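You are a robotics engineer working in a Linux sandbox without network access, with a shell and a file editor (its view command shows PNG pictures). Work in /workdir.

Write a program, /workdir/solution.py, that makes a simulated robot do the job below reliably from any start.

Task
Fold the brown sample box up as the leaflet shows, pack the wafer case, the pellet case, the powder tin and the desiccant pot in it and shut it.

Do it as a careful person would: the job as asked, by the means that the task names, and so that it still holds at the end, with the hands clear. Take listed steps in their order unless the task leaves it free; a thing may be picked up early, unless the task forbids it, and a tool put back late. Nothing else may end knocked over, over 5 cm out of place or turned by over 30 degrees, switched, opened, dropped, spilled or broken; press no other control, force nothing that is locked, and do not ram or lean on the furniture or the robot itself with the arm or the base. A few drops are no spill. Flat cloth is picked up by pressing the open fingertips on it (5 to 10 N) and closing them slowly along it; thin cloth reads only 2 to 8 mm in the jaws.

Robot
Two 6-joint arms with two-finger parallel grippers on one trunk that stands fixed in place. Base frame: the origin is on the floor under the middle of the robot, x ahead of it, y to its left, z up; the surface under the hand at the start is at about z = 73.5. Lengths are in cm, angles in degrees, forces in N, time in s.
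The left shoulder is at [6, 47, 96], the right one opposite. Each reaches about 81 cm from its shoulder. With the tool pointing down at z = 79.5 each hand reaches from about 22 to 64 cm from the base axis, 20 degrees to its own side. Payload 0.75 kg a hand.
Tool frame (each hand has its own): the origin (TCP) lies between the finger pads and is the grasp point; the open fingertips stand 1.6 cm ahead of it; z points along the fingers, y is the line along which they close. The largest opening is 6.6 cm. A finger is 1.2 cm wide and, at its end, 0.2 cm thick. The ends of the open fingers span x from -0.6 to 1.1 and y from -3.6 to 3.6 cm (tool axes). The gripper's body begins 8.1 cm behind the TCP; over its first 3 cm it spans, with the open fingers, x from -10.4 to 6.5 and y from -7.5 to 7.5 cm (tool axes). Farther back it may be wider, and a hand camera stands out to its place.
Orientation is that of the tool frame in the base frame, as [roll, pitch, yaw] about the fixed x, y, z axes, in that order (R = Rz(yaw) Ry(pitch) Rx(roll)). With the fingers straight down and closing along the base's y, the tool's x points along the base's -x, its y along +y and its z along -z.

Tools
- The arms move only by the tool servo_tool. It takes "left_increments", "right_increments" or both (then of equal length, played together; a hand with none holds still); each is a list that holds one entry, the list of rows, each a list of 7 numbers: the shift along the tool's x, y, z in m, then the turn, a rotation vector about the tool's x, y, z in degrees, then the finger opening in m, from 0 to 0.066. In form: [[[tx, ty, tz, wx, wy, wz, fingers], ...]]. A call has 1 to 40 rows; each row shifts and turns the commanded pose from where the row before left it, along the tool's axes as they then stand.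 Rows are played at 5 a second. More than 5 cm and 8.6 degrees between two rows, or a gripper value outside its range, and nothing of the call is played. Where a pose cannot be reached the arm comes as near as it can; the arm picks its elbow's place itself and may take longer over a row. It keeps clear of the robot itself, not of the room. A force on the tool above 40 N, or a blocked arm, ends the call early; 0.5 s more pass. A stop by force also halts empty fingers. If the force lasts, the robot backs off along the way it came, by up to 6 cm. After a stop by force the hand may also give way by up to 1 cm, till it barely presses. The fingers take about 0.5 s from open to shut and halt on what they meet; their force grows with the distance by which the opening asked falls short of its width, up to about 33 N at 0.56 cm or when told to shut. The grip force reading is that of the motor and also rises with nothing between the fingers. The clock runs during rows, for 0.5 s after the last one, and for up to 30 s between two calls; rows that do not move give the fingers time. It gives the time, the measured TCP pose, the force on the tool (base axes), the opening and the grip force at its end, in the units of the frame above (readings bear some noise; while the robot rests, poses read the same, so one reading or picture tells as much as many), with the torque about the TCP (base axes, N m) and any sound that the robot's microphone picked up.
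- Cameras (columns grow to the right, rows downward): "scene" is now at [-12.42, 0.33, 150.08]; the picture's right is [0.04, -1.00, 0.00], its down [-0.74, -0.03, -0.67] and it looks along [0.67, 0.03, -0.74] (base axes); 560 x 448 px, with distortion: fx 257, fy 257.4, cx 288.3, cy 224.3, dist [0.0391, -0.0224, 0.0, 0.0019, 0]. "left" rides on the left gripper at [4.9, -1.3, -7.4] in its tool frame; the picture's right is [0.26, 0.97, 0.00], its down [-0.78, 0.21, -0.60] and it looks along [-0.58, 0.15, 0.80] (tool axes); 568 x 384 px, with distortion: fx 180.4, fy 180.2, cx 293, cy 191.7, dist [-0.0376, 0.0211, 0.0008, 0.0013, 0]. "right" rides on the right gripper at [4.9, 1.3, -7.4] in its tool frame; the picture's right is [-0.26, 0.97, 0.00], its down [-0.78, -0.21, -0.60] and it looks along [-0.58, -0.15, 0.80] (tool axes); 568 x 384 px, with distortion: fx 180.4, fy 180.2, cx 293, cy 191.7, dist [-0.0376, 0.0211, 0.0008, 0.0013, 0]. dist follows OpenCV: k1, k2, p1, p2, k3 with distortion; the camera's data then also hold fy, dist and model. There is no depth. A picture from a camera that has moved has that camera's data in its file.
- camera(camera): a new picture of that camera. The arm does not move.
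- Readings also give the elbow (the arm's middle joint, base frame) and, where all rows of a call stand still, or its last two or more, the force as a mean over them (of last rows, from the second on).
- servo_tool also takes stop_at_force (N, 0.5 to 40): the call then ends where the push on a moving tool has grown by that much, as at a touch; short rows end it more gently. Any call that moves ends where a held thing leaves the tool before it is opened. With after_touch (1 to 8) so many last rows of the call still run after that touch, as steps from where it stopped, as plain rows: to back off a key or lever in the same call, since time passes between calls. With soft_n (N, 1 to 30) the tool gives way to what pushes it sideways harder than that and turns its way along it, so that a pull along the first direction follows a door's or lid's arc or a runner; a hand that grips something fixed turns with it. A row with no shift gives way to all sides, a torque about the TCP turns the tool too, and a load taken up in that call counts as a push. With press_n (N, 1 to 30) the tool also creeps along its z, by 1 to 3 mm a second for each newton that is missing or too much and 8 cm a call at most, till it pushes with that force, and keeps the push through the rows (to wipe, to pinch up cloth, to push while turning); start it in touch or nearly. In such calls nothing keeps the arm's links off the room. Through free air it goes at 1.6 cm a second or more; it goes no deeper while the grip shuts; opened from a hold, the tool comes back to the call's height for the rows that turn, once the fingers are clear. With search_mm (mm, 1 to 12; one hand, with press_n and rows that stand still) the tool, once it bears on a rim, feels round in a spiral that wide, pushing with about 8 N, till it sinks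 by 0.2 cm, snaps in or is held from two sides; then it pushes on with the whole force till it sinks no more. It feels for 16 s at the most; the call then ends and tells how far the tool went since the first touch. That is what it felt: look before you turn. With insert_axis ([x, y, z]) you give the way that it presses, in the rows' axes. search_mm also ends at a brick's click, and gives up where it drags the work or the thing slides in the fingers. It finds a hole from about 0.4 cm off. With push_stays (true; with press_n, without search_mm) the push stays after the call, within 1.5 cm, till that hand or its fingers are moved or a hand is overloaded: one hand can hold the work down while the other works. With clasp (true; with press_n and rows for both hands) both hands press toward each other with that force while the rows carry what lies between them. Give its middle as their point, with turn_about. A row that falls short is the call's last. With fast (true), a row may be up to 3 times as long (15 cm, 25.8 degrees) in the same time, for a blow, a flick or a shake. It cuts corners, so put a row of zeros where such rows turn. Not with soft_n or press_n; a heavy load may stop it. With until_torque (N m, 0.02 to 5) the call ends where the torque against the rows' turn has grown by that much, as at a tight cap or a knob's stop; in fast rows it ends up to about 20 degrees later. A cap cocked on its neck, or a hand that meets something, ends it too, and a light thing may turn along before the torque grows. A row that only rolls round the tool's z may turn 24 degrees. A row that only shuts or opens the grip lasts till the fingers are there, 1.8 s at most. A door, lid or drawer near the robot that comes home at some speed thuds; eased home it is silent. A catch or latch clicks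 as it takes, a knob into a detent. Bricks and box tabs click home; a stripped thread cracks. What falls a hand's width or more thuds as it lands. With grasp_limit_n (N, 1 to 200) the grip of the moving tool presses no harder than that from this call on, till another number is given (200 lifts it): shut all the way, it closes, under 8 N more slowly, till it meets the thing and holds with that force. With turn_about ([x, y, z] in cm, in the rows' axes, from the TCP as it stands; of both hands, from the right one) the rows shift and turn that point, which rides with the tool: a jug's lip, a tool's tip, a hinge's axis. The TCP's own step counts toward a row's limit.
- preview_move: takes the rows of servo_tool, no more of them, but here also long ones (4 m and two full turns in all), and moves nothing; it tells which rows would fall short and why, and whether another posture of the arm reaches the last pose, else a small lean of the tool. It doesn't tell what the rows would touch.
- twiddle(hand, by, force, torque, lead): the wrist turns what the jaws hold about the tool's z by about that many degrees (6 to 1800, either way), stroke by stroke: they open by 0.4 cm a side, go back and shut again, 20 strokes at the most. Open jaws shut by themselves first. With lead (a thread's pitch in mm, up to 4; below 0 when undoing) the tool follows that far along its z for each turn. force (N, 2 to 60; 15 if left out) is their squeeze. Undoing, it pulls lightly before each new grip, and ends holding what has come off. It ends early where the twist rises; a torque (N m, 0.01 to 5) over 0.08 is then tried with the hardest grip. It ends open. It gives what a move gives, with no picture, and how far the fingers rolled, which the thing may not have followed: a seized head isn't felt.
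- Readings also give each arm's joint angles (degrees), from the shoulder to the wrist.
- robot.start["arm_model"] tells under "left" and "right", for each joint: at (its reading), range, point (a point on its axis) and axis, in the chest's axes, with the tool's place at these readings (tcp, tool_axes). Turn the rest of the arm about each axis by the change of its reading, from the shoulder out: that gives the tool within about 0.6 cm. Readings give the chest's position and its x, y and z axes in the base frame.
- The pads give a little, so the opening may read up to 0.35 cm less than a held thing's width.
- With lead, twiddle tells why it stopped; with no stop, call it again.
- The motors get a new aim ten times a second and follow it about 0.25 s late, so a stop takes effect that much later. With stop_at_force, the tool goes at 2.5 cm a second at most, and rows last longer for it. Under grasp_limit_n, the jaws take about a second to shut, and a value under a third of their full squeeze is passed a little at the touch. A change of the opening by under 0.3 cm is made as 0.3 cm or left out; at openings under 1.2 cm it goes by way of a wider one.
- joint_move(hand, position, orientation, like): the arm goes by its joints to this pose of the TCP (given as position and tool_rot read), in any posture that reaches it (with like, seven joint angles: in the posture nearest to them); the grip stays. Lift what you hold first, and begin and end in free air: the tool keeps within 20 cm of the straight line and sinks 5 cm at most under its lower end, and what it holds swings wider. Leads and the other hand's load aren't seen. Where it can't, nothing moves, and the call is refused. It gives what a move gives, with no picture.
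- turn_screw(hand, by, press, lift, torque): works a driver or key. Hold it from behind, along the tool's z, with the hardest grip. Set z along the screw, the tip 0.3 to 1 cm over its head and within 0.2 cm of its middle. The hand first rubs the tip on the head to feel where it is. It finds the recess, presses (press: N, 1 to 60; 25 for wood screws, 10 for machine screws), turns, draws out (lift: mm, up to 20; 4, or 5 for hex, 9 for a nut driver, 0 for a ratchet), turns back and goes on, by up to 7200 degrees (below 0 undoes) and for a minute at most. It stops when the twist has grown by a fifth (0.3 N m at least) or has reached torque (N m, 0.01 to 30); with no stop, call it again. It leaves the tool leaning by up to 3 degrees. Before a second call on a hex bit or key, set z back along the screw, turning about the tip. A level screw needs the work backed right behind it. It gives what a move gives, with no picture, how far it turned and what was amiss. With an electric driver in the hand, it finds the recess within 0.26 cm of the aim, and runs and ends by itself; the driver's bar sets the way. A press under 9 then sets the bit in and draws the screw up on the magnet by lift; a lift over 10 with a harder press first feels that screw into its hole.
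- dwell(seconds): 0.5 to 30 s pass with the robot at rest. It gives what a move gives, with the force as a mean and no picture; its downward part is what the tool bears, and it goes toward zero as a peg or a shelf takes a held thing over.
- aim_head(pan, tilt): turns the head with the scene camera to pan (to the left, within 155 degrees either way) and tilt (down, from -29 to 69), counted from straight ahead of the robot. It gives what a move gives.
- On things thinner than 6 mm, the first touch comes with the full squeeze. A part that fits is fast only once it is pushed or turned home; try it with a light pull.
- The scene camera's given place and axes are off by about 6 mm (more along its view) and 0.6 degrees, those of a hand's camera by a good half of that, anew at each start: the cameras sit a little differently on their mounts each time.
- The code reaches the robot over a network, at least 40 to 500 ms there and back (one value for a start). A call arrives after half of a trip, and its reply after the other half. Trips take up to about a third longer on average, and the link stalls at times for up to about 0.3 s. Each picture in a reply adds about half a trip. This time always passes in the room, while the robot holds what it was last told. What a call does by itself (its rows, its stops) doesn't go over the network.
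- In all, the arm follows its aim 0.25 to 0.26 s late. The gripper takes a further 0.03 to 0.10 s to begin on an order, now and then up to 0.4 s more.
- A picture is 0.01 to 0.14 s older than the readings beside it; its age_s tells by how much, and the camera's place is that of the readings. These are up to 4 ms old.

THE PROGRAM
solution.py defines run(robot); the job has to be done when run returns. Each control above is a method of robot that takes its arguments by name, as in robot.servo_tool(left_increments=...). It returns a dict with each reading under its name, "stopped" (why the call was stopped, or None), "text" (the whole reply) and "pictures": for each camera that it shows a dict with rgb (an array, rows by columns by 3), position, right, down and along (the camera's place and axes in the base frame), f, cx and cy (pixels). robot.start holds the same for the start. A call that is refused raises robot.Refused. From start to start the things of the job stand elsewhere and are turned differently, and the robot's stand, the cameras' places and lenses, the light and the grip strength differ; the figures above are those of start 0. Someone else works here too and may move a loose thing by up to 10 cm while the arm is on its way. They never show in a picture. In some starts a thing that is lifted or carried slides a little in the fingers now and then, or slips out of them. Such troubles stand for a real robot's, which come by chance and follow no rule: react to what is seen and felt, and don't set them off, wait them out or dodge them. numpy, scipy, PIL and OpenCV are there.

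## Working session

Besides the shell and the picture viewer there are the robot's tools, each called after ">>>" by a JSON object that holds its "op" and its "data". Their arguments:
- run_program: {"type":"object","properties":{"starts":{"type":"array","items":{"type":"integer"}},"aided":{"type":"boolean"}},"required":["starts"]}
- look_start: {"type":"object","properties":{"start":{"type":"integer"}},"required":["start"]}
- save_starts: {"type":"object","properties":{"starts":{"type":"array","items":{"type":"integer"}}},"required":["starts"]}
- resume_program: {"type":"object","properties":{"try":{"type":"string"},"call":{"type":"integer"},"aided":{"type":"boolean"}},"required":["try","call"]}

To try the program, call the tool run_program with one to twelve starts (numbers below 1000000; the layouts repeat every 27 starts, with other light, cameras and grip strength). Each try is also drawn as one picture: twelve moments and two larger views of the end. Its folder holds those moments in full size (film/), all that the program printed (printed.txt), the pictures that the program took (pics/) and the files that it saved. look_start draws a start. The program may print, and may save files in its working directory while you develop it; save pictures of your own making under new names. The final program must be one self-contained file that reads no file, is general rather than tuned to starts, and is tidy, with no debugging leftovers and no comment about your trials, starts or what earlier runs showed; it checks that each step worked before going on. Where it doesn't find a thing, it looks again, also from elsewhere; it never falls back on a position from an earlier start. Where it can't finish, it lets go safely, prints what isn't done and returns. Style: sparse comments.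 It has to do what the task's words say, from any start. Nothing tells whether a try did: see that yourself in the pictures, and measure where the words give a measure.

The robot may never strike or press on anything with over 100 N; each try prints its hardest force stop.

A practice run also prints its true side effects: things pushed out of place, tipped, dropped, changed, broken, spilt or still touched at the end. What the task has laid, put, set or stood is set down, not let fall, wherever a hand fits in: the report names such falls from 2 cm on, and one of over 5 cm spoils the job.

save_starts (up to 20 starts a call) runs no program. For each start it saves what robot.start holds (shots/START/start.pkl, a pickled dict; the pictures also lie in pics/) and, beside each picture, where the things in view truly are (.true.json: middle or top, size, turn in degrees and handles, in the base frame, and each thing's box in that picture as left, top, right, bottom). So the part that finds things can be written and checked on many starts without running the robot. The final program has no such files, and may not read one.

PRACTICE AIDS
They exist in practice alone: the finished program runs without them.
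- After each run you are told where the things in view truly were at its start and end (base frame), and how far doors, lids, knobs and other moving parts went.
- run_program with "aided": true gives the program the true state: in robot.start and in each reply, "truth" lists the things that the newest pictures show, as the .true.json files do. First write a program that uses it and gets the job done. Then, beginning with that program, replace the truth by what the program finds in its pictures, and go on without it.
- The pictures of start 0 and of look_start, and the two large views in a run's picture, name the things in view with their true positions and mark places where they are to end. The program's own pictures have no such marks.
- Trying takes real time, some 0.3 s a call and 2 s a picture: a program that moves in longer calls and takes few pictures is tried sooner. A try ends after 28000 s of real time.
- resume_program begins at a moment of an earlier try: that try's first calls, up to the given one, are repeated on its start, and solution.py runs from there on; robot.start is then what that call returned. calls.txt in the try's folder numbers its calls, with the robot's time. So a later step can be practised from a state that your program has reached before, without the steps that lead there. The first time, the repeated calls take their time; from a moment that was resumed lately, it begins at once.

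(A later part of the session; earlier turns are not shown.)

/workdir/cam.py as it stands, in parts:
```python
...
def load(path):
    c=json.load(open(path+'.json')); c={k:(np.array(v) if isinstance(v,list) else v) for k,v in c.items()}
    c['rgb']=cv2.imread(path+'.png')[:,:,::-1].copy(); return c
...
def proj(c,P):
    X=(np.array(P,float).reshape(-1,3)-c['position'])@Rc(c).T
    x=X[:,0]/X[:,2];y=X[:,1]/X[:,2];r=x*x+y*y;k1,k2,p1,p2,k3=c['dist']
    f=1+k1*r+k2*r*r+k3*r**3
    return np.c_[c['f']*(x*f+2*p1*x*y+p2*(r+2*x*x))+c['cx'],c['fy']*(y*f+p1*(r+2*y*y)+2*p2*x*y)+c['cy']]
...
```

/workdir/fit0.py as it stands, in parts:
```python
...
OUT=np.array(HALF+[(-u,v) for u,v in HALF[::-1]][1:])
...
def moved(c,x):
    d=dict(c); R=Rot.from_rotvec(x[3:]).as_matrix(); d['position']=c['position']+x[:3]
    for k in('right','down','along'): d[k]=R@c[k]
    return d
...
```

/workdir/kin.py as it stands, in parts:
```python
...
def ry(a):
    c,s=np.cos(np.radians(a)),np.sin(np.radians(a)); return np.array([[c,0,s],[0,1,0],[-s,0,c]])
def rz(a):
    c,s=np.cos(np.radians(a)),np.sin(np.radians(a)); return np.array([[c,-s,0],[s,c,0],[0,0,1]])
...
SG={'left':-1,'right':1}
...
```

View /workdir/v/b.jpg

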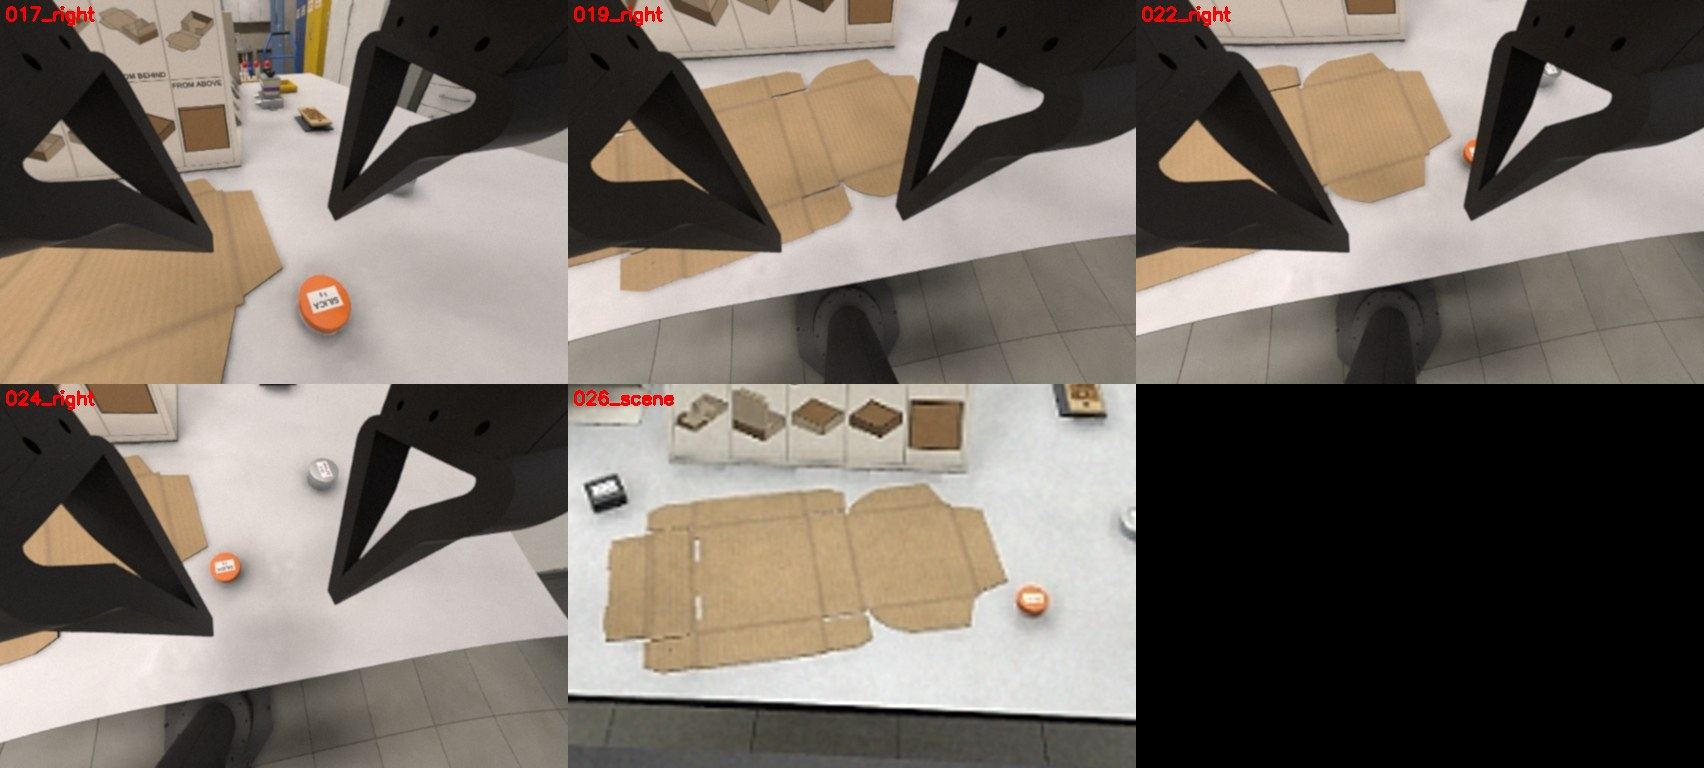

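View /workdir/v/c.png

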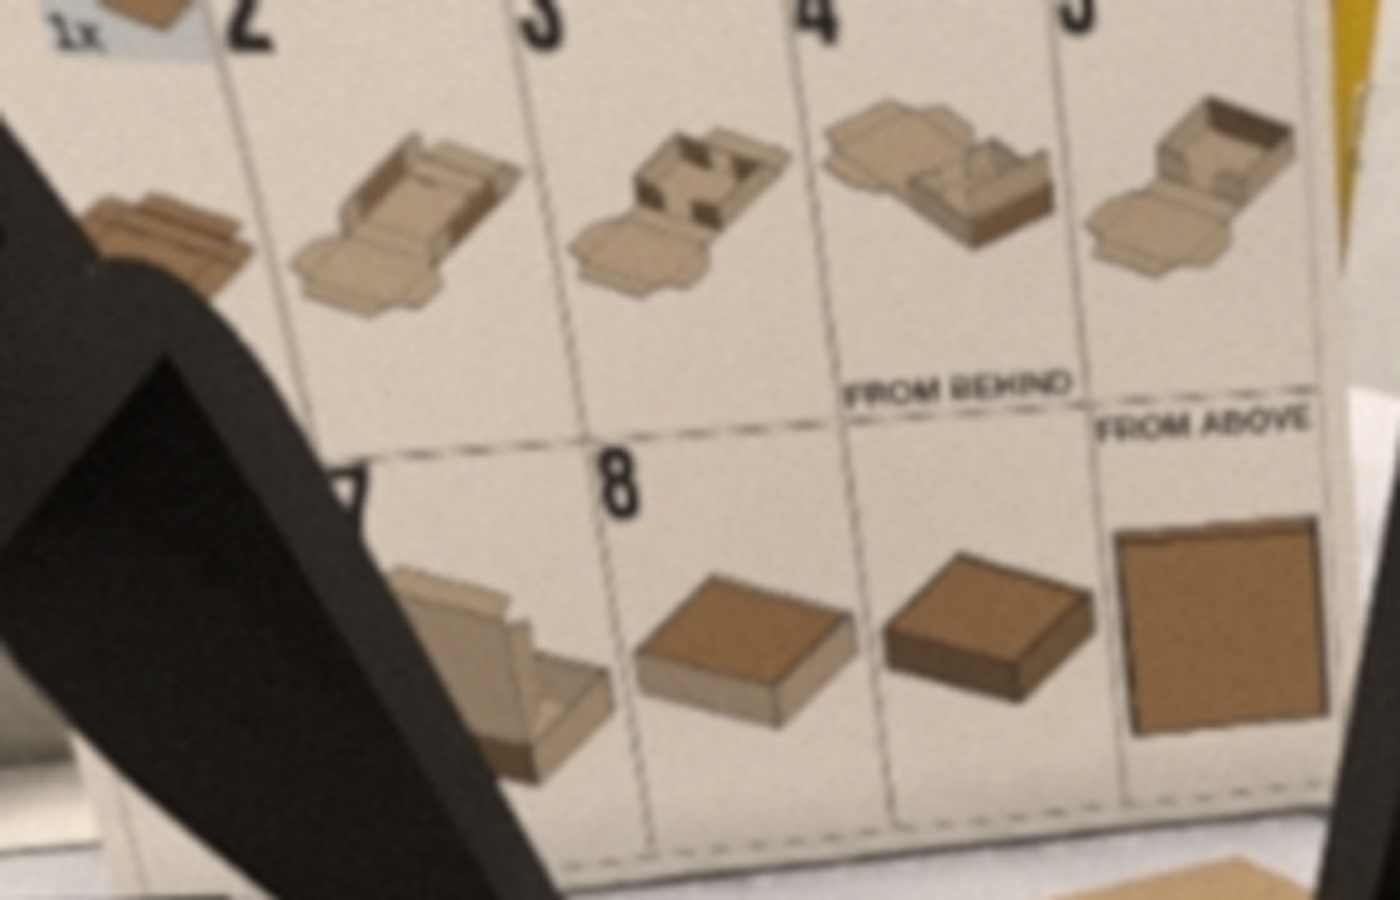

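```bash
cd /workdir && cat > cal1.py <<'EOF'
import pickle,json,numpy as np
from kin import *
import cam
from scipy.optimize import least_squares
np.set_printoptions(precision=2,suppress=True,linewidth=200)
D=pickle.load(open('calib.pkl','rb'))
def chain(side,q):
    s=SG[side]; p=np.array([6,-47*s,96.]); A=[];O=[]
    A.append(np.array([0,0,s]));O.append(p); R=rz(s*q[0])
    A.append(R[:,1]);O.append(p); R=R@ry(q[1]); e=p+R@[5.955,0,30]
    A.append(R[:,1]);O.append(e); R=R@ry(q[3]); w=e+R@[0,0,30]
    A.append(R[:,2]*s);O.append(w); R=R@rz(s*q[4])
    A.append(R[:,1]);O.append(w); R=R@ry(q[5])
    A.append(R[:,2]*s);O.append(w); R=R@rz(s*q[6])
    return np.array(A,float),np.array(O),e,w,R
rows=[]
for s,f,n,o,x,p,R in D:
    c=cam.load(f); q=np.array(o[n+'_joint angles']); A,O,e,w,Rt=chain(n,q)
    J=np.r_[np.cross(A,c['position']-O).T*np.pi/180,A.T]
    # gravity torques
    sh=O[0]; ms=[(0.8,(sh+e)/2+0,1),(0.75,(e+w)/2,2),(0.9,w+Rt@[0,0,8],5)]
    tau=np.array([sum(np.cross(P-O[j],[0,0,-9.81*m])@A[j]/100 for m,P,k in ms if j<=k) for j in range(6)])
    if s==5 and n=='right' and abs(p[0]-50)<.1: continue
    rows.append(dict(s=s,n=n,J=J,y=np.r_[x[:3],np.degrees(x[3:])],tau=tau,Rt=Rt,cp=c['position'],q=q,p=p,o=o,x=x))
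for r in rows[:24]:
    print(r['s'],r['n'][0],r['q'][[0,1,3,4,5,6]].round(0),r['tau'],np.linalg.solve(r['J'],r['y']))
for r in rows[24:]:
    print(r['s'],r['n'][0],r['q'][[0,1,3,4,5,6]].round(0),r['tau'],np.linalg.solve(r['J'],r['y']))
pickle.dump(rows,open('cal1.pkl','wb'))
EOF
python3 cal1.py
```

```text
23 l [31. 32. 85. 10. 79. 28.] [ 0.    7.36  3.11 -0.11 -0.21  0.  ] [ 1.29 -1.33  2.51 -1.2  -3.29  0.24]
23 l [42. 44. 71.  0. 66. 12.] [ 0.    8.45  3.42 -0.   -0.    0.  ] [ 1.1   0.1   0.34 -1.14 -1.92  0.62]
23 l [43. 46. 57. 24. 88. 22.] [ 0.    8.72  3.52 -0.27 -0.14  0.  ] [ 1.31 -1.8   3.84 -1.23 -4.6  -0.65]
23 l [55. 34. 97.  0. 25. 12.] [ 0.    7.48  3.07 -0.    0.28 -0.  ] [ 1.5   0.34  0.19 -2.52 -2.52  1.79]
23 l [ 47.  40.  86.  29.  28. -68.] [ 0.    8.15  3.35 -0.13  0.24 -0.  ] [ 0.71 -0.83  2.56  1.44 -4.06 -3.37]
23 l [ 48.  40.  81.  36.  48. -91.] [ 0.    8.2   3.39 -0.26  0.06 -0.  ] [ 0.99 -0.99  2.91  0.45 -4.4  -2.19]
23 l [ 43.  56.  42. -14.  96. -57.] [ 0.    9.23  3.56  0.17 -0.16  0.  ] [ 1.31  0.03  0.43 -1.41 -1.67  0.47]
23 l [ 40.  41.  87.  14.  20. -38.] [ 0.    8.18  3.34 -0.04  0.36 -0.  ] [ 1.74 -0.21 -0.25 -5.94 -1.12  5.83]
23 l [ 62.  35.  93. -34.  54. 114.] [ 0.    7.44  3.01  0.25 -0.08  0.  ] [ 1.52 -0.33  1.19 -1.2  -2.42  0.82]
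23 l [48. 28. 86.  0. 81. 66.] [ 0.    7.14  3.24 -0.   -0.18 -0.  ] [ 1.69 -0.68  1.66 -1.34 -2.98  1.32]
23 l [ 37.  38.  87.   0.  56. -33.] [ 0.    7.71  3.09 -0.   -0.    0.  ] [ 1.4  -0.32  1.06 -1.7  -2.7   0.97]
23 l [32. 34. 84. 10. 79. 28.] [ 0.    7.47  3.08 -0.11 -0.22 -0.  ] [ 1.32 -1.16  2.16 -1.25 -3.03  0.33]
23 r [31. 32. 86. 11. 79. 27.] [ 0.    7.36  3.11 -0.12 -0.21  0.  ] [-0.39  1.6  -3.29  0.37  6.39 -0.15]
23 r [42. 44. 71.  0. 66. 12.] [ 0.    8.43  3.41 -0.01 -0.01 -0.  ] [-1.44  2.51 -4.84  1.9   7.78 -2.39]
23 r [43. 47. 58. 24. 88. 21.] [ 0.    8.71  3.51 -0.28 -0.15  0.  ] [-1.    1.67 -3.    0.71  5.85 -1.18]
23 r [55. 34. 97. -0. 25. 13.] [ 0.    7.48  3.09  0.    0.28 -0.  ] [-1.85  1.61 -2.52  4.87  5.66 -5.68]
23 r [ 47.  40.  87.  30.  28. -69.] [ 0.    8.14  3.34 -0.13  0.24  0.  ] [-2.87  1.26 -1.75  5.46  7.21 -7.09]
23 r [ 48.  40.  81.  36.  48. -91.] [ 0.    8.2   3.4  -0.27  0.06  0.  ] [-2.86  1.26 -2.09  2.31  8.06 -4.1 ]
23 r [ 44.  55.  43. -14.  96. -56.] [ 0.    9.2   3.55  0.16 -0.17  0.  ] [-1.33  4.66 -9.21  0.92 10.31 -3.34]
23 r [ 40.  40.  87.  14.  20. -37.] [ 0.    8.17  3.35 -0.04  0.37  0.  ] [-1.73  2.65 -4.7   5.06  7.95 -5.27]
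23 r [ 62.  35.  93. -33.  54. 114.] [ 0.    7.44  2.99  0.25 -0.08 -0.  ] [-1.85  1.78 -3.25  1.74  5.8  -3.46]
23 r [48. 28. 86.  1. 81. 67.] [ 0.    7.13  3.24 -0.01 -0.19 -0.  ] [-0.67  2.57 -3.86  0.03  6.68 -0.44]
23 r [ 38.  38.  87.   1.  56. -33.] [ 0.    7.72  3.09 -0.01 -0.    0.  ] [-1.62  1.89 -3.46  2.12  7.07 -2.54]
23 r [32. 34. 85. 11. 79. 27.] [ 0.    7.45  3.07 -0.11 -0.22  0.  ] [-0.23  1.81 -3.68 -0.03  6.61  0.06]
5 l [32. 33. 84. 10. 80. 28.] [ 0.    7.41  3.12 -0.11 -0.21 -0.  ] [ 1.12 -1.33  2.05 -1.57 -2.28  5.01]
5 l [42. 44. 70.  0. 67. 12.] [ 0.    8.47  3.42 -0.   -0.01 -0.  ] [ 0.29 -0.81  2.3  -1.7  -3.18  3.78]
5 l [43. 47. 57. 24. 88. 22.] [ 0.    8.73  3.51 -0.27 -0.15  0.  ] [ 0.94 -2.48  5.19 -1.9  -5.07  3.44]
5 l [55. 34. 98. -1. 25. 13.] [ 0.    7.47  3.07  0.    0.28 -0.  ] [ 0.85  0.4   0.72 -4.51 -2.71  7.11]
5 l [ 47.  40.  87.  29.  28. -69.] [ 0.    8.14  3.33 -0.13  0.24  0.  ] [ 0.06 -0.6   1.91  0.33 -3.06  1.85]
5 l [ 48.  40.  82.  36.  48. -91.] [ 0.    8.18  3.37 -0.26  0.05  0.  ] [-0.22 -0.66  1.64  0.19 -2.07  1.76]
5 l [ 44.  56.  41. -14.  97. -57.] [ 0.    9.24  3.56  0.17 -0.17  0.  ] [ 0.41  2.04 -3.8  -1.19  1.32  3.32]
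5 l [ 40.  41.  87.  13.  20. -37.] [ 0.    8.19  3.33 -0.04  0.36 -0.  ] [ 0.13  0.48  0.02 -1.35 -2.2   3.61]
5 l [ 62.  35.  93. -34.  55. 114.] [ 0.    7.44  2.99  0.25 -0.09  0.  ] [ 1.16  0.62 -0.99 -0.52  0.86  4.3 ]
5 l [48. 29. 86.  0. 81. 67.] [ 0.    7.17  3.23 -0.   -0.19  0.  ] [ 1.31 -0.38  0.52 -1.35 -0.81  5.32]
5 l [ 38.  38.  87.  -0.  56. -32.] [ 0.    7.73  3.09  0.   -0.01  0.  ] [ 0.8  -0.28  0.6  -1.83 -1.66  4.91]
5 l [31. 35. 84. 10. 80. 27.] [ 0.    7.51  3.07 -0.11 -0.22 -0.  ] [ 1.04 -1.27  2.04 -1.51 -2.28  4.89]
5 r [32. 32. 86. 11. 79. 28.] [ 0.    7.35  3.1  -0.12 -0.21 -0.  ] [ 2.46  1.58 -3.19 -4.45  3.06  2.99]
5 r [42. 44. 71.  1. 66. 12.] [ 0.    8.45  3.42 -0.01 -0.    0.  ] [ 1.44  2.61 -4.77 -3.35  4.57  0.56]
5 r [43. 47. 57. 24. 88. 21.] [ 0.    8.73  3.52 -0.28 -0.14 -0.  ] [ 1.78  2.24 -3.59 -3.91  2.43  1.04]
5 r [55. 34. 98.  0. 25. 12.] [ 0.    7.46  3.08 -0.    0.28 -0.  ] [ 1.22  1.77 -2.78 -3.09  2.77  0.52]
5 r [ 47.  40.  87.  30.  28. -70.] [ 0.    8.12  3.34 -0.13  0.24 -0.  ] [-0.05  0.5  -0.22 -0.72  2.64 -3.32]
5 r [ 48.  40.  82.  37.  48. -91.] [ 0.    8.17  3.4  -0.27  0.06  0.  ] [ 0.28  0.11  0.31 -2.42  2.52 -1.73]
5 r [ 44.  54.  44. -14.  95. -56.] [ 0.    9.15  3.55  0.16 -0.16 -0.  ] [ 1.78  2.28 -4.1  -4.04  4.49  0.33]
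5 r [ 62.  35.  93. -34.  54. 114.] [ 0.    7.43  3.01  0.25 -0.08 -0.  ] [ 0.56  2.02 -3.51 -2.85  3.01 -1.34]
5 r [48. 28. 86.  1. 81. 67.] [ 0.    7.14  3.24 -0.01 -0.18 -0.  ] [ 0.04  2.2  -4.45 -1.98  4.79 -0.49]
5 r [ 37.  37.  87.   0.  55. -33.] [ 0.    7.69  3.08 -0.   -0.    0.  ] [ 1.49  1.54 -2.23 -3.33  2.7   0.78]
5 r [32. 35. 84. 11. 79. 27.] [ 0.    7.5   3.08 -0.12 -0.22  0.  ] [ 2.37  1.91 -3.81 -4.42  3.75  2.96]
10 l [31. 32. 85. 11. 79. 28.] [ 0.    7.37  3.11 -0.11 -0.21 -0.  ] [ 1.06 -1.17  0.97 -0.01 -2.02  0.03]
10 l [42. 44. 70.  1. 66. 12.] [ 0.    8.45  3.41 -0.01 -0.01  0.  ] [ 1.09 -1.23  1.87 -0.31 -3.05  0.04]
10 l [43. 47. 57. 24. 88. 22.] [ 0.    8.72  3.51 -0.28 -0.14  0.  ] [ 1.2  -1.72  2.65 -0.34 -3.99 -0.58]
10 l [55. 34. 97.  0. 25. 13.] [0.   7.48 3.09 0.   0.28 0.  ] [ 1.35 -0.39  0.98 -2.42 -3.22  2.57]
10 l [ 47.  40.  86.  30.  28. -70.] [ 0.    8.14  3.35 -0.13  0.24  0.  ] [ 1.11 -0.96  2.02 -0.6  -4.35 -0.02]
10 l [ 48.  40.  82.  37.  48. -92.] [ 0.    8.18  3.37 -0.27  0.05  0.  ] [-0.04 -2.08  4.19  1.81 -4.61 -3.49]
10 l [ 43.  55.  42. -14.  96. -57.] [ 0.    9.2   3.55  0.17 -0.16  0.  ] [ 0.76 -2.17  3.6  -0.23 -3.72 -0.45]
10 l [ 40.  40.  87.  14.  20. -37.] [ 0.    8.17  3.35 -0.04  0.36 -0.  ] [ 1.13 -0.93  1.32 -3.29 -2.97  3.36]
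10 l [ 62.  35.  93. -34.  54. 114.] [ 0.    7.42  3.01  0.25 -0.08  0.  ] [ 1.09 -0.12 -0.26  0.97 -1.53 -1.  ]
10 l [48. 28. 86.  0. 81. 67.] [ 0.    7.13  3.24 -0.01 -0.18  0.  ] [ 1.03 -0.86  0.68  0.6  -2.19 -0.25]
10 l [ 38.  37.  87.   0.  56. -32.] [ 0.   7.7  3.1 -0.  -0.   0. ] [ 0.76 -1.46  2.18 -0.33 -3.21 -0.13]
10 l [32. 34. 84. 11. 80. 28.] [ 0.    7.48  3.08 -0.11 -0.22 -0.  ] [ 0.98 -1.18  1.02  0.07 -2.07 -0.1 ]
10 r [32. 33. 86. 11. 79. 28.] [ 0.    7.37  3.11 -0.11 -0.21 -0.  ] [ 2.22 -0.81  0.75 -2.25 -1.31  2.  ]
10 r [42. 44. 71.  0. 66. 12.] [ 0.    8.43  3.4  -0.   -0.01 -0.  ] [ 1.53 -1.31  2.81 -2.4  -3.24  1.07]
10 r [43. 47. 57. 24. 88. 22.] [ 0.    8.73  3.51 -0.28 -0.15 -0.  ] [ 1.41 -2.95  6.08 -2.25 -5.95 -1.14]
10 r [55. 34. 97. -0. 25. 13.] [0.   7.5  3.1  0.   0.28 0.  ] [ 1.48 -0.28  1.6  -4.53 -3.03  2.82]
10 r [ 47.  40.  86.  30.  28. -69.] [ 0.    8.14  3.34 -0.13  0.24 -0.  ] [ 0.39 -1.43  3.26  0.01 -3.31 -2.66]
10 r [ 48.  40.  81.  36.  48. -91.] [ 0.    8.2   3.4  -0.27  0.05  0.  ] [ 0.37 -1.67  2.81 -1.48 -2.3  -1.54]
10 r [ 44.  56.  42. -14.  96. -56.] [ 0.    9.22  3.55  0.16 -0.17  0.  ] [ 1.62 -2.14  4.05 -2.4  -3.19  0.83]
10 r [ 40.  41.  87.  14.  20. -38.] [ 0.    8.19  3.35 -0.05  0.36  0.  ] [ 0.34 -0.35  1.75 -0.07 -3.18 -2.48]
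10 r [ 62.  35.  93. -33.  55. 114.] [ 0.    7.44  3.01  0.25 -0.08 -0.  ] [ 1.6   0.77 -0.04 -2.46 -0.77  1.51]
10 r [48. 28. 86.  0. 81. 66.] [ 0.    7.14  3.24 -0.   -0.19 -0.  ] [ 1.98  0.42 -1.15 -1.37  0.02  1.46]
10 r [ 38.  38.  87.   0.  56. -32.] [ 0.    7.73  3.09 -0.   -0.01  0.  ] [ 1.36 -1.06  1.67 -2.21 -1.91  1.17]
10 r [32. 34. 84. 11. 80. 28.] [ 0.    7.49  3.08 -0.11 -0.22 -0.  ] [ 2.25 -0.86  0.99 -2.28 -1.64  2.06]
```

```bash
cd /workdir && cat > cal2.py <<'EOF'
import pickle,numpy as np,json
np.set_printoptions(precision=2,suppress=True,linewidth=220)
rows=pickle.load(open('cal1.pkl','rb'))
def sk(v): return np.array([[0,-v[2],v[1]],[v[2],0,-v[0]],[-v[1],v[0],0]])
def run(flex,bl,extra,verbose=False):
    keys=sorted({(r['s'],r['n']) for r in rows}); S=sorted({r['s'] for r in rows})
    npa=12+(6 if extra else 0); N=len(keys)*npa+len(S)*3+12
    A=[];Y=[];pri=np.zeros(N)
    for r in rows:
        k=keys.index((r['s'],r['n']))*npa; M=np.zeros((6,N))
        M[:,k:k+6]=r['J']; M[:3,k+6:k+9]=r['Rt']; M[3:,k+9:k+12]=r['Rt']
        pri[k:k+6]=1/3;pri[k+6:k+9]=1/.3;pri[k+9:k+12]=1/.4
        if extra:
            sh=np.array([6,47 if r['n']=='left' else -47,96]); M[:3,k+12:k+15]=np.eye(3); M[3:,k+15:k+18]=np.eye(3); M[:3,k+15:k+18]=-sk(r['cp']-sh)*np.pi/180; pri[k+12:k+15]=1/.5; pri[k+15:k+18]=1/.5
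        b=len(keys)*npa+S.index(r['s'])*3; c=np.array(json.load(open(f"shots/{r['s']}/pics/000_scene.true.json"))['things'][0]['centre'])
        M[0,b]=M[1,b+1]=1; M[5,b+2]=1; M[:3,b+2]=np.cross([0,0,1],r['cp']-c)*np.pi/180; pri[b:b+2]=1/.1; pri[b+2]=1/.3
        pri[-12:-6]=1/3; pri[-6:]=1
        if flex: M[:,-12:-6]=r['J']*r['tau']
        if bl: M[:,-6:]=r['J']*np.tanh(r['tau']/.03)
        tip=np.array(r['o'][r['n']+'_position'])+r['Rt'][:,2]*1.6
        T=np.eye(6); T[:3,3:]=-sk(tip-r['cp'])*np.pi/180; W=np.diag([10,10,10,3,3,3])@T
        A.append(W@M);Y.append(W@r['y'])
    A=np.vstack(A);Y=np.concatenate(Y); w=np.ones(len(Y))
    for it in range(5):
        x=np.linalg.lstsq(np.r_[A*w[:,None],np.diag(pri)],np.r_[Y*w,np.zeros(N)],rcond=None)[0]; w=1/np.sqrt(1+((Y-A@x)/2)**2)
    res=(Y-A@x).reshape(-1,6)/[10,10,10,3,3,3]
    print(flex,bl,extra,'rms',res.std(0),'flex',x[-12:-6],'bl',x[-6:])
    if verbose:
        for i,k in enumerate(keys): print(k,x[i*npa:(i+1)*npa])
        print(x[len(keys)*npa:-12])
        R=res
        for r,e in zip(rows,R):
            if r['s']==23: print(r['s'],r['n'][0],r['p'],e)
run(0,0,0);run(1,0,0);run(0,1,0);run(1,1,0);run(0,0,1);run(1,1,1,True)
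EOF
python3 cal2.py
```

```text
0 0 0 rms [0.17 0.34 0.2  0.51 0.48 0.33] flex [-0. -0. -0. -0. -0. -0.] bl [-0. -0. -0.  0. -0. -0.]
1 0 0 rms [0.15 0.34 0.19 0.5  0.47 0.34] flex [ 0.    0.12 -0.47  0.63 -0.52  0.  ] bl [-0. -0.  0. -0. -0. -0.]
0 1 0 rms [0.16 0.34 0.19 0.49 0.48 0.34] flex [ 0. -0.  0.  0. -0.  0.] bl [-0.    0.15 -0.26  0.07 -0.12 -0.  ]
1 1 0 rms [0.15 0.34 0.19 0.52 0.46 0.33] flex [-0.    0.13 -0.48  1.69 -0.6  -0.  ] bl [ 0.   -0.27  0.34 -0.24  0.02 -0.  ]
0 0 1 rms [0.11 0.34 0.18 0.48 0.44 0.29] flex [-0. -0.  0.  0. -0. -0.] bl [-0. -0. -0. -0.  0. -0.]
1 1 1 rms [0.11 0.31 0.18 0.49 0.43 0.28] flex [ 0.    0.07 -0.12  1.87 -1.09 -0.  ] bl [-0.   -0.35  0.18 -0.26  0.11 -0.  ]
(5, 'left') [-0.03 -0.57  0.5  -1.14 -0.9   3.17  0.28  0.26 -0.03 -0.23 -0.58 -0.11 -0.41 -0.63 -0.25  0.34 -0.12  0.  ]
(5, 'right') [ 1.11 -0.6  -0.12 -3.03  2.4   0.6   0.03  0.38  0.19 -0.2  -0.19 -0.05  0.6   0.6  -0.05 -0.68 -0.03  0.03]
(10, 'left') [ 0.38 -0.22  0.09  0.3  -2.47 -0.89  0.24 -0.17  0.01 -0.25  0.13  0.03 -0.45 -0.    0.35  0.36 -0.12 -0.01]
(10, 'right') [ 0.53 -0.25  0.61 -0.9  -1.26 -0.53  0.44  0.29 -0.1   0.04 -0.27 -0.04 -0.29  0.21 -0.3  -0.58 -1.01  0.01]
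(23, 'left') [ 1.09 -0.69  0.6  -1.14 -2.05 -0.07  0.02  0.13  0.11  0.06  0.13 -0.03 -0.36 -0.04 -0.23  0.37 -0.2  -0.03]
(23, 'right') [-0.64 -0.79 -0.04  0.92  5.85 -0.81  0.34  0.03  0.17 -0.52 -0.62 -0.02  1.27  0.55 -0.1  -0.34  0.41 -0.02]
[ 0.01 -0.    0.32 -0.03  0.01  0.02  0.04  0.02  0.33]
23 l [40. 22. 85.] [-0.07  0.12  0.05 -0.06 -0.08 -0.08]
23 l [45. 12. 81.] [ 0.19 -0.06 -0.06  0.07  0.54  0.34]
23 l [38.  6. 87.] [-0.08  0.03  0.02 -0.72 -0.3   0.  ]
23 l [36.  4. 80.] [ 0.07 -0.17 -0.1   0.06  0.04  0.09]
23 l [42.  2. 80.] [ 0.    0.55 -0.03 -0.89 -0.24 -0.53]
23 l [36.  0. 83.] [-0.03  0.38 -0.02 -1.33 -0.15  0.11]
23 l [48. 14. 85.] [ 0.04 -0.02  0.02  0.3   0.36 -0.01]
23 l [50.  8. 81.] [-0.05 -0.15  0.18  0.79  0.73  0.7 ]
23 l [36. 10. 81.] [-0.05  0.01  0.02  0.02  0.19 -0.25]
23 l [34. 16. 89.] [ 0.01 -0.06 -0.08  0.2  -0.23  0.3 ]
23 l [44. 18. 79.] [ 0.03 -0.06 -0.03  0.02 -0.03  0.08]
23 l [40. 22. 85.] [-0.    0.06  0.09  0.03 -0.05 -0.11]
23 r [ 40. -22.  85.] [-0.07  0.02  0.01 -0.57 -0.4  -0.17]
23 r [ 45. -12.  81.] [ 0.1   0.01  0.1  -0.05  0.76  0.07]
23 r [38. -6. 87.] [-0.08 -0.09 -0.2   0.3  -0.46 -0.04]
23 r [36. -4. 80.] [-0.09  0.05 -0.04  0.18  0.54  0.14]
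23 r [42. -2. 80.] [ 0.08 -0.92  0.05  0.46  0.11  0.33]
23 r [36. -0. 83.] [ 0.15 -0.94  0.25  0.57  0.02  0.21]
23 r [ 48. -14.  85.] [-0.05  0.07  0.11 -0.65  0.06  0.56]
23 r [50. -8. 81.] [ 0.1   0.05 -0.05 -0.02  0.72 -0.08]
23 r [ 36. -10.  81.] [ 0.04 -0.08  0.01  0.    0.95  0.28]
23 r [ 34. -16.  89.] [ 0.01  0.1  -0.26 -0.85 -0.14 -0.42]
23 r [ 44. -18.  79.] [-0.08 -0.05 -0.    0.08  0.27 -0.23]
23 r [ 40. -22.  85.] [ 0.02  0.05 -0.04 -0.94 -0.57  0.04]
```

```bash
cd /workdir && python3 - <<'EOF'
import cv2,numpy as np,pickle,json
from fit0 import *
D=pickle.load(open('calib.pkl','rb'))
ims=[]
for i in (0,3,7,13,15,19):
    s,f,n,o,x,p,R=D[i]; c=load(f); ims.append(cv2.rotate(c['rgb'][:,:,::-1],cv2.ROTATE_180))
cv2.imwrite('v/a.jpg',np.vstack([np.hstack(ims[:3]),np.hstack(ims[3:])]),[1,92])
EOF
```

```text
(no output)
```

View /workdir/v/a.jpg

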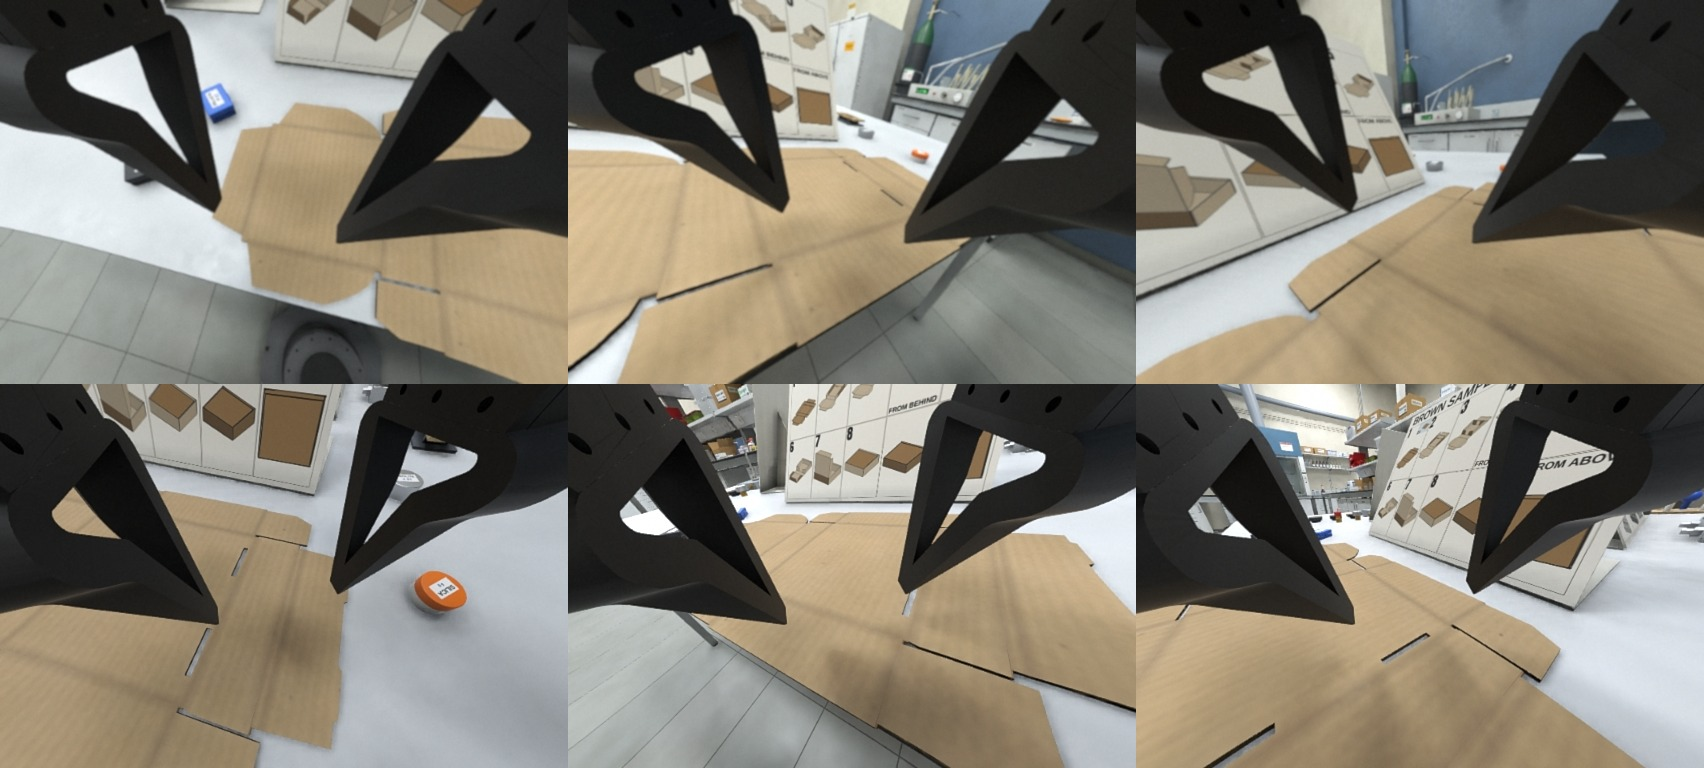

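```bash
cd /workdir && cat > mosaic.py <<'EOF'
import cv2,numpy as np,pickle,json,sys
from fit0 import *
D=pickle.load(open(sys.argv[1],'rb'))
S=.03; W,H=int(52/S),int(28/S)
g=np.stack(np.meshgrid(32-np.arange(W)*S,14-np.arange(H)*S),-1)  # (v,u)
acc=np.zeros((H,W,3));ws=np.zeros((H,W))
for s,f,n,o,x,p,R in D:
    T=json.load(open(f'shots/{s}/pics/000_scene.true.json'))['things'][0]
    c=moved(load(f),x); P=np.stack([g[...,1],g[...,0],0*g[...,0]+.22],-1).reshape(-1,3)@rz(T['yaw']).T+[*T['centre'][:2],73.5]
    d=P-c['position']; r=np.linalg.norm(d,axis=1); m=proj(c,P).reshape(H,W,2).astype(np.float32)
    v=c['rgb'].mean(2); ok=cv2.erode(cv2.morphologyEx((v>75).astype(np.uint8),cv2.MORPH_CLOSE,np.ones((11,11))),np.ones((9,9))).astype(np.float32)
    w=cv2.remap(ok,m[...,0],m[...,1],1)*((d@c['along']/r>.45)*(-d[:,2]/r)**8/r**4).reshape(H,W)
    im=cv2.remap(c['rgb'],m[...,0],m[...,1],cv2.INTER_CUBIC); acc+=im*w[...,None];ws+=w
im=(acc/(ws[...,None]+1e-15)).astype(np.uint8)[...,::-1].copy(); cv2.imwrite('v/mos.png',im)
pts=np.c_[(32-OUT[:,1])/S,(14-OUT[:,0])/S]
for p in pts: cv2.circle(im,tuple(p.round().astype(int)),2,(255,0,0),-1)
cv2.imwrite('v/a.jpg',im,[1,92])
EOF
python3 mosaic.py calib.pkl
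```

```text
/workdir/mosaic.py:10: RuntimeWarning: overflow encountered in cast
  d=P-c['position']; r=np.linalg.norm(d,axis=1); m=proj(c,P).reshape(H,W,2).astype(np.float32)
```

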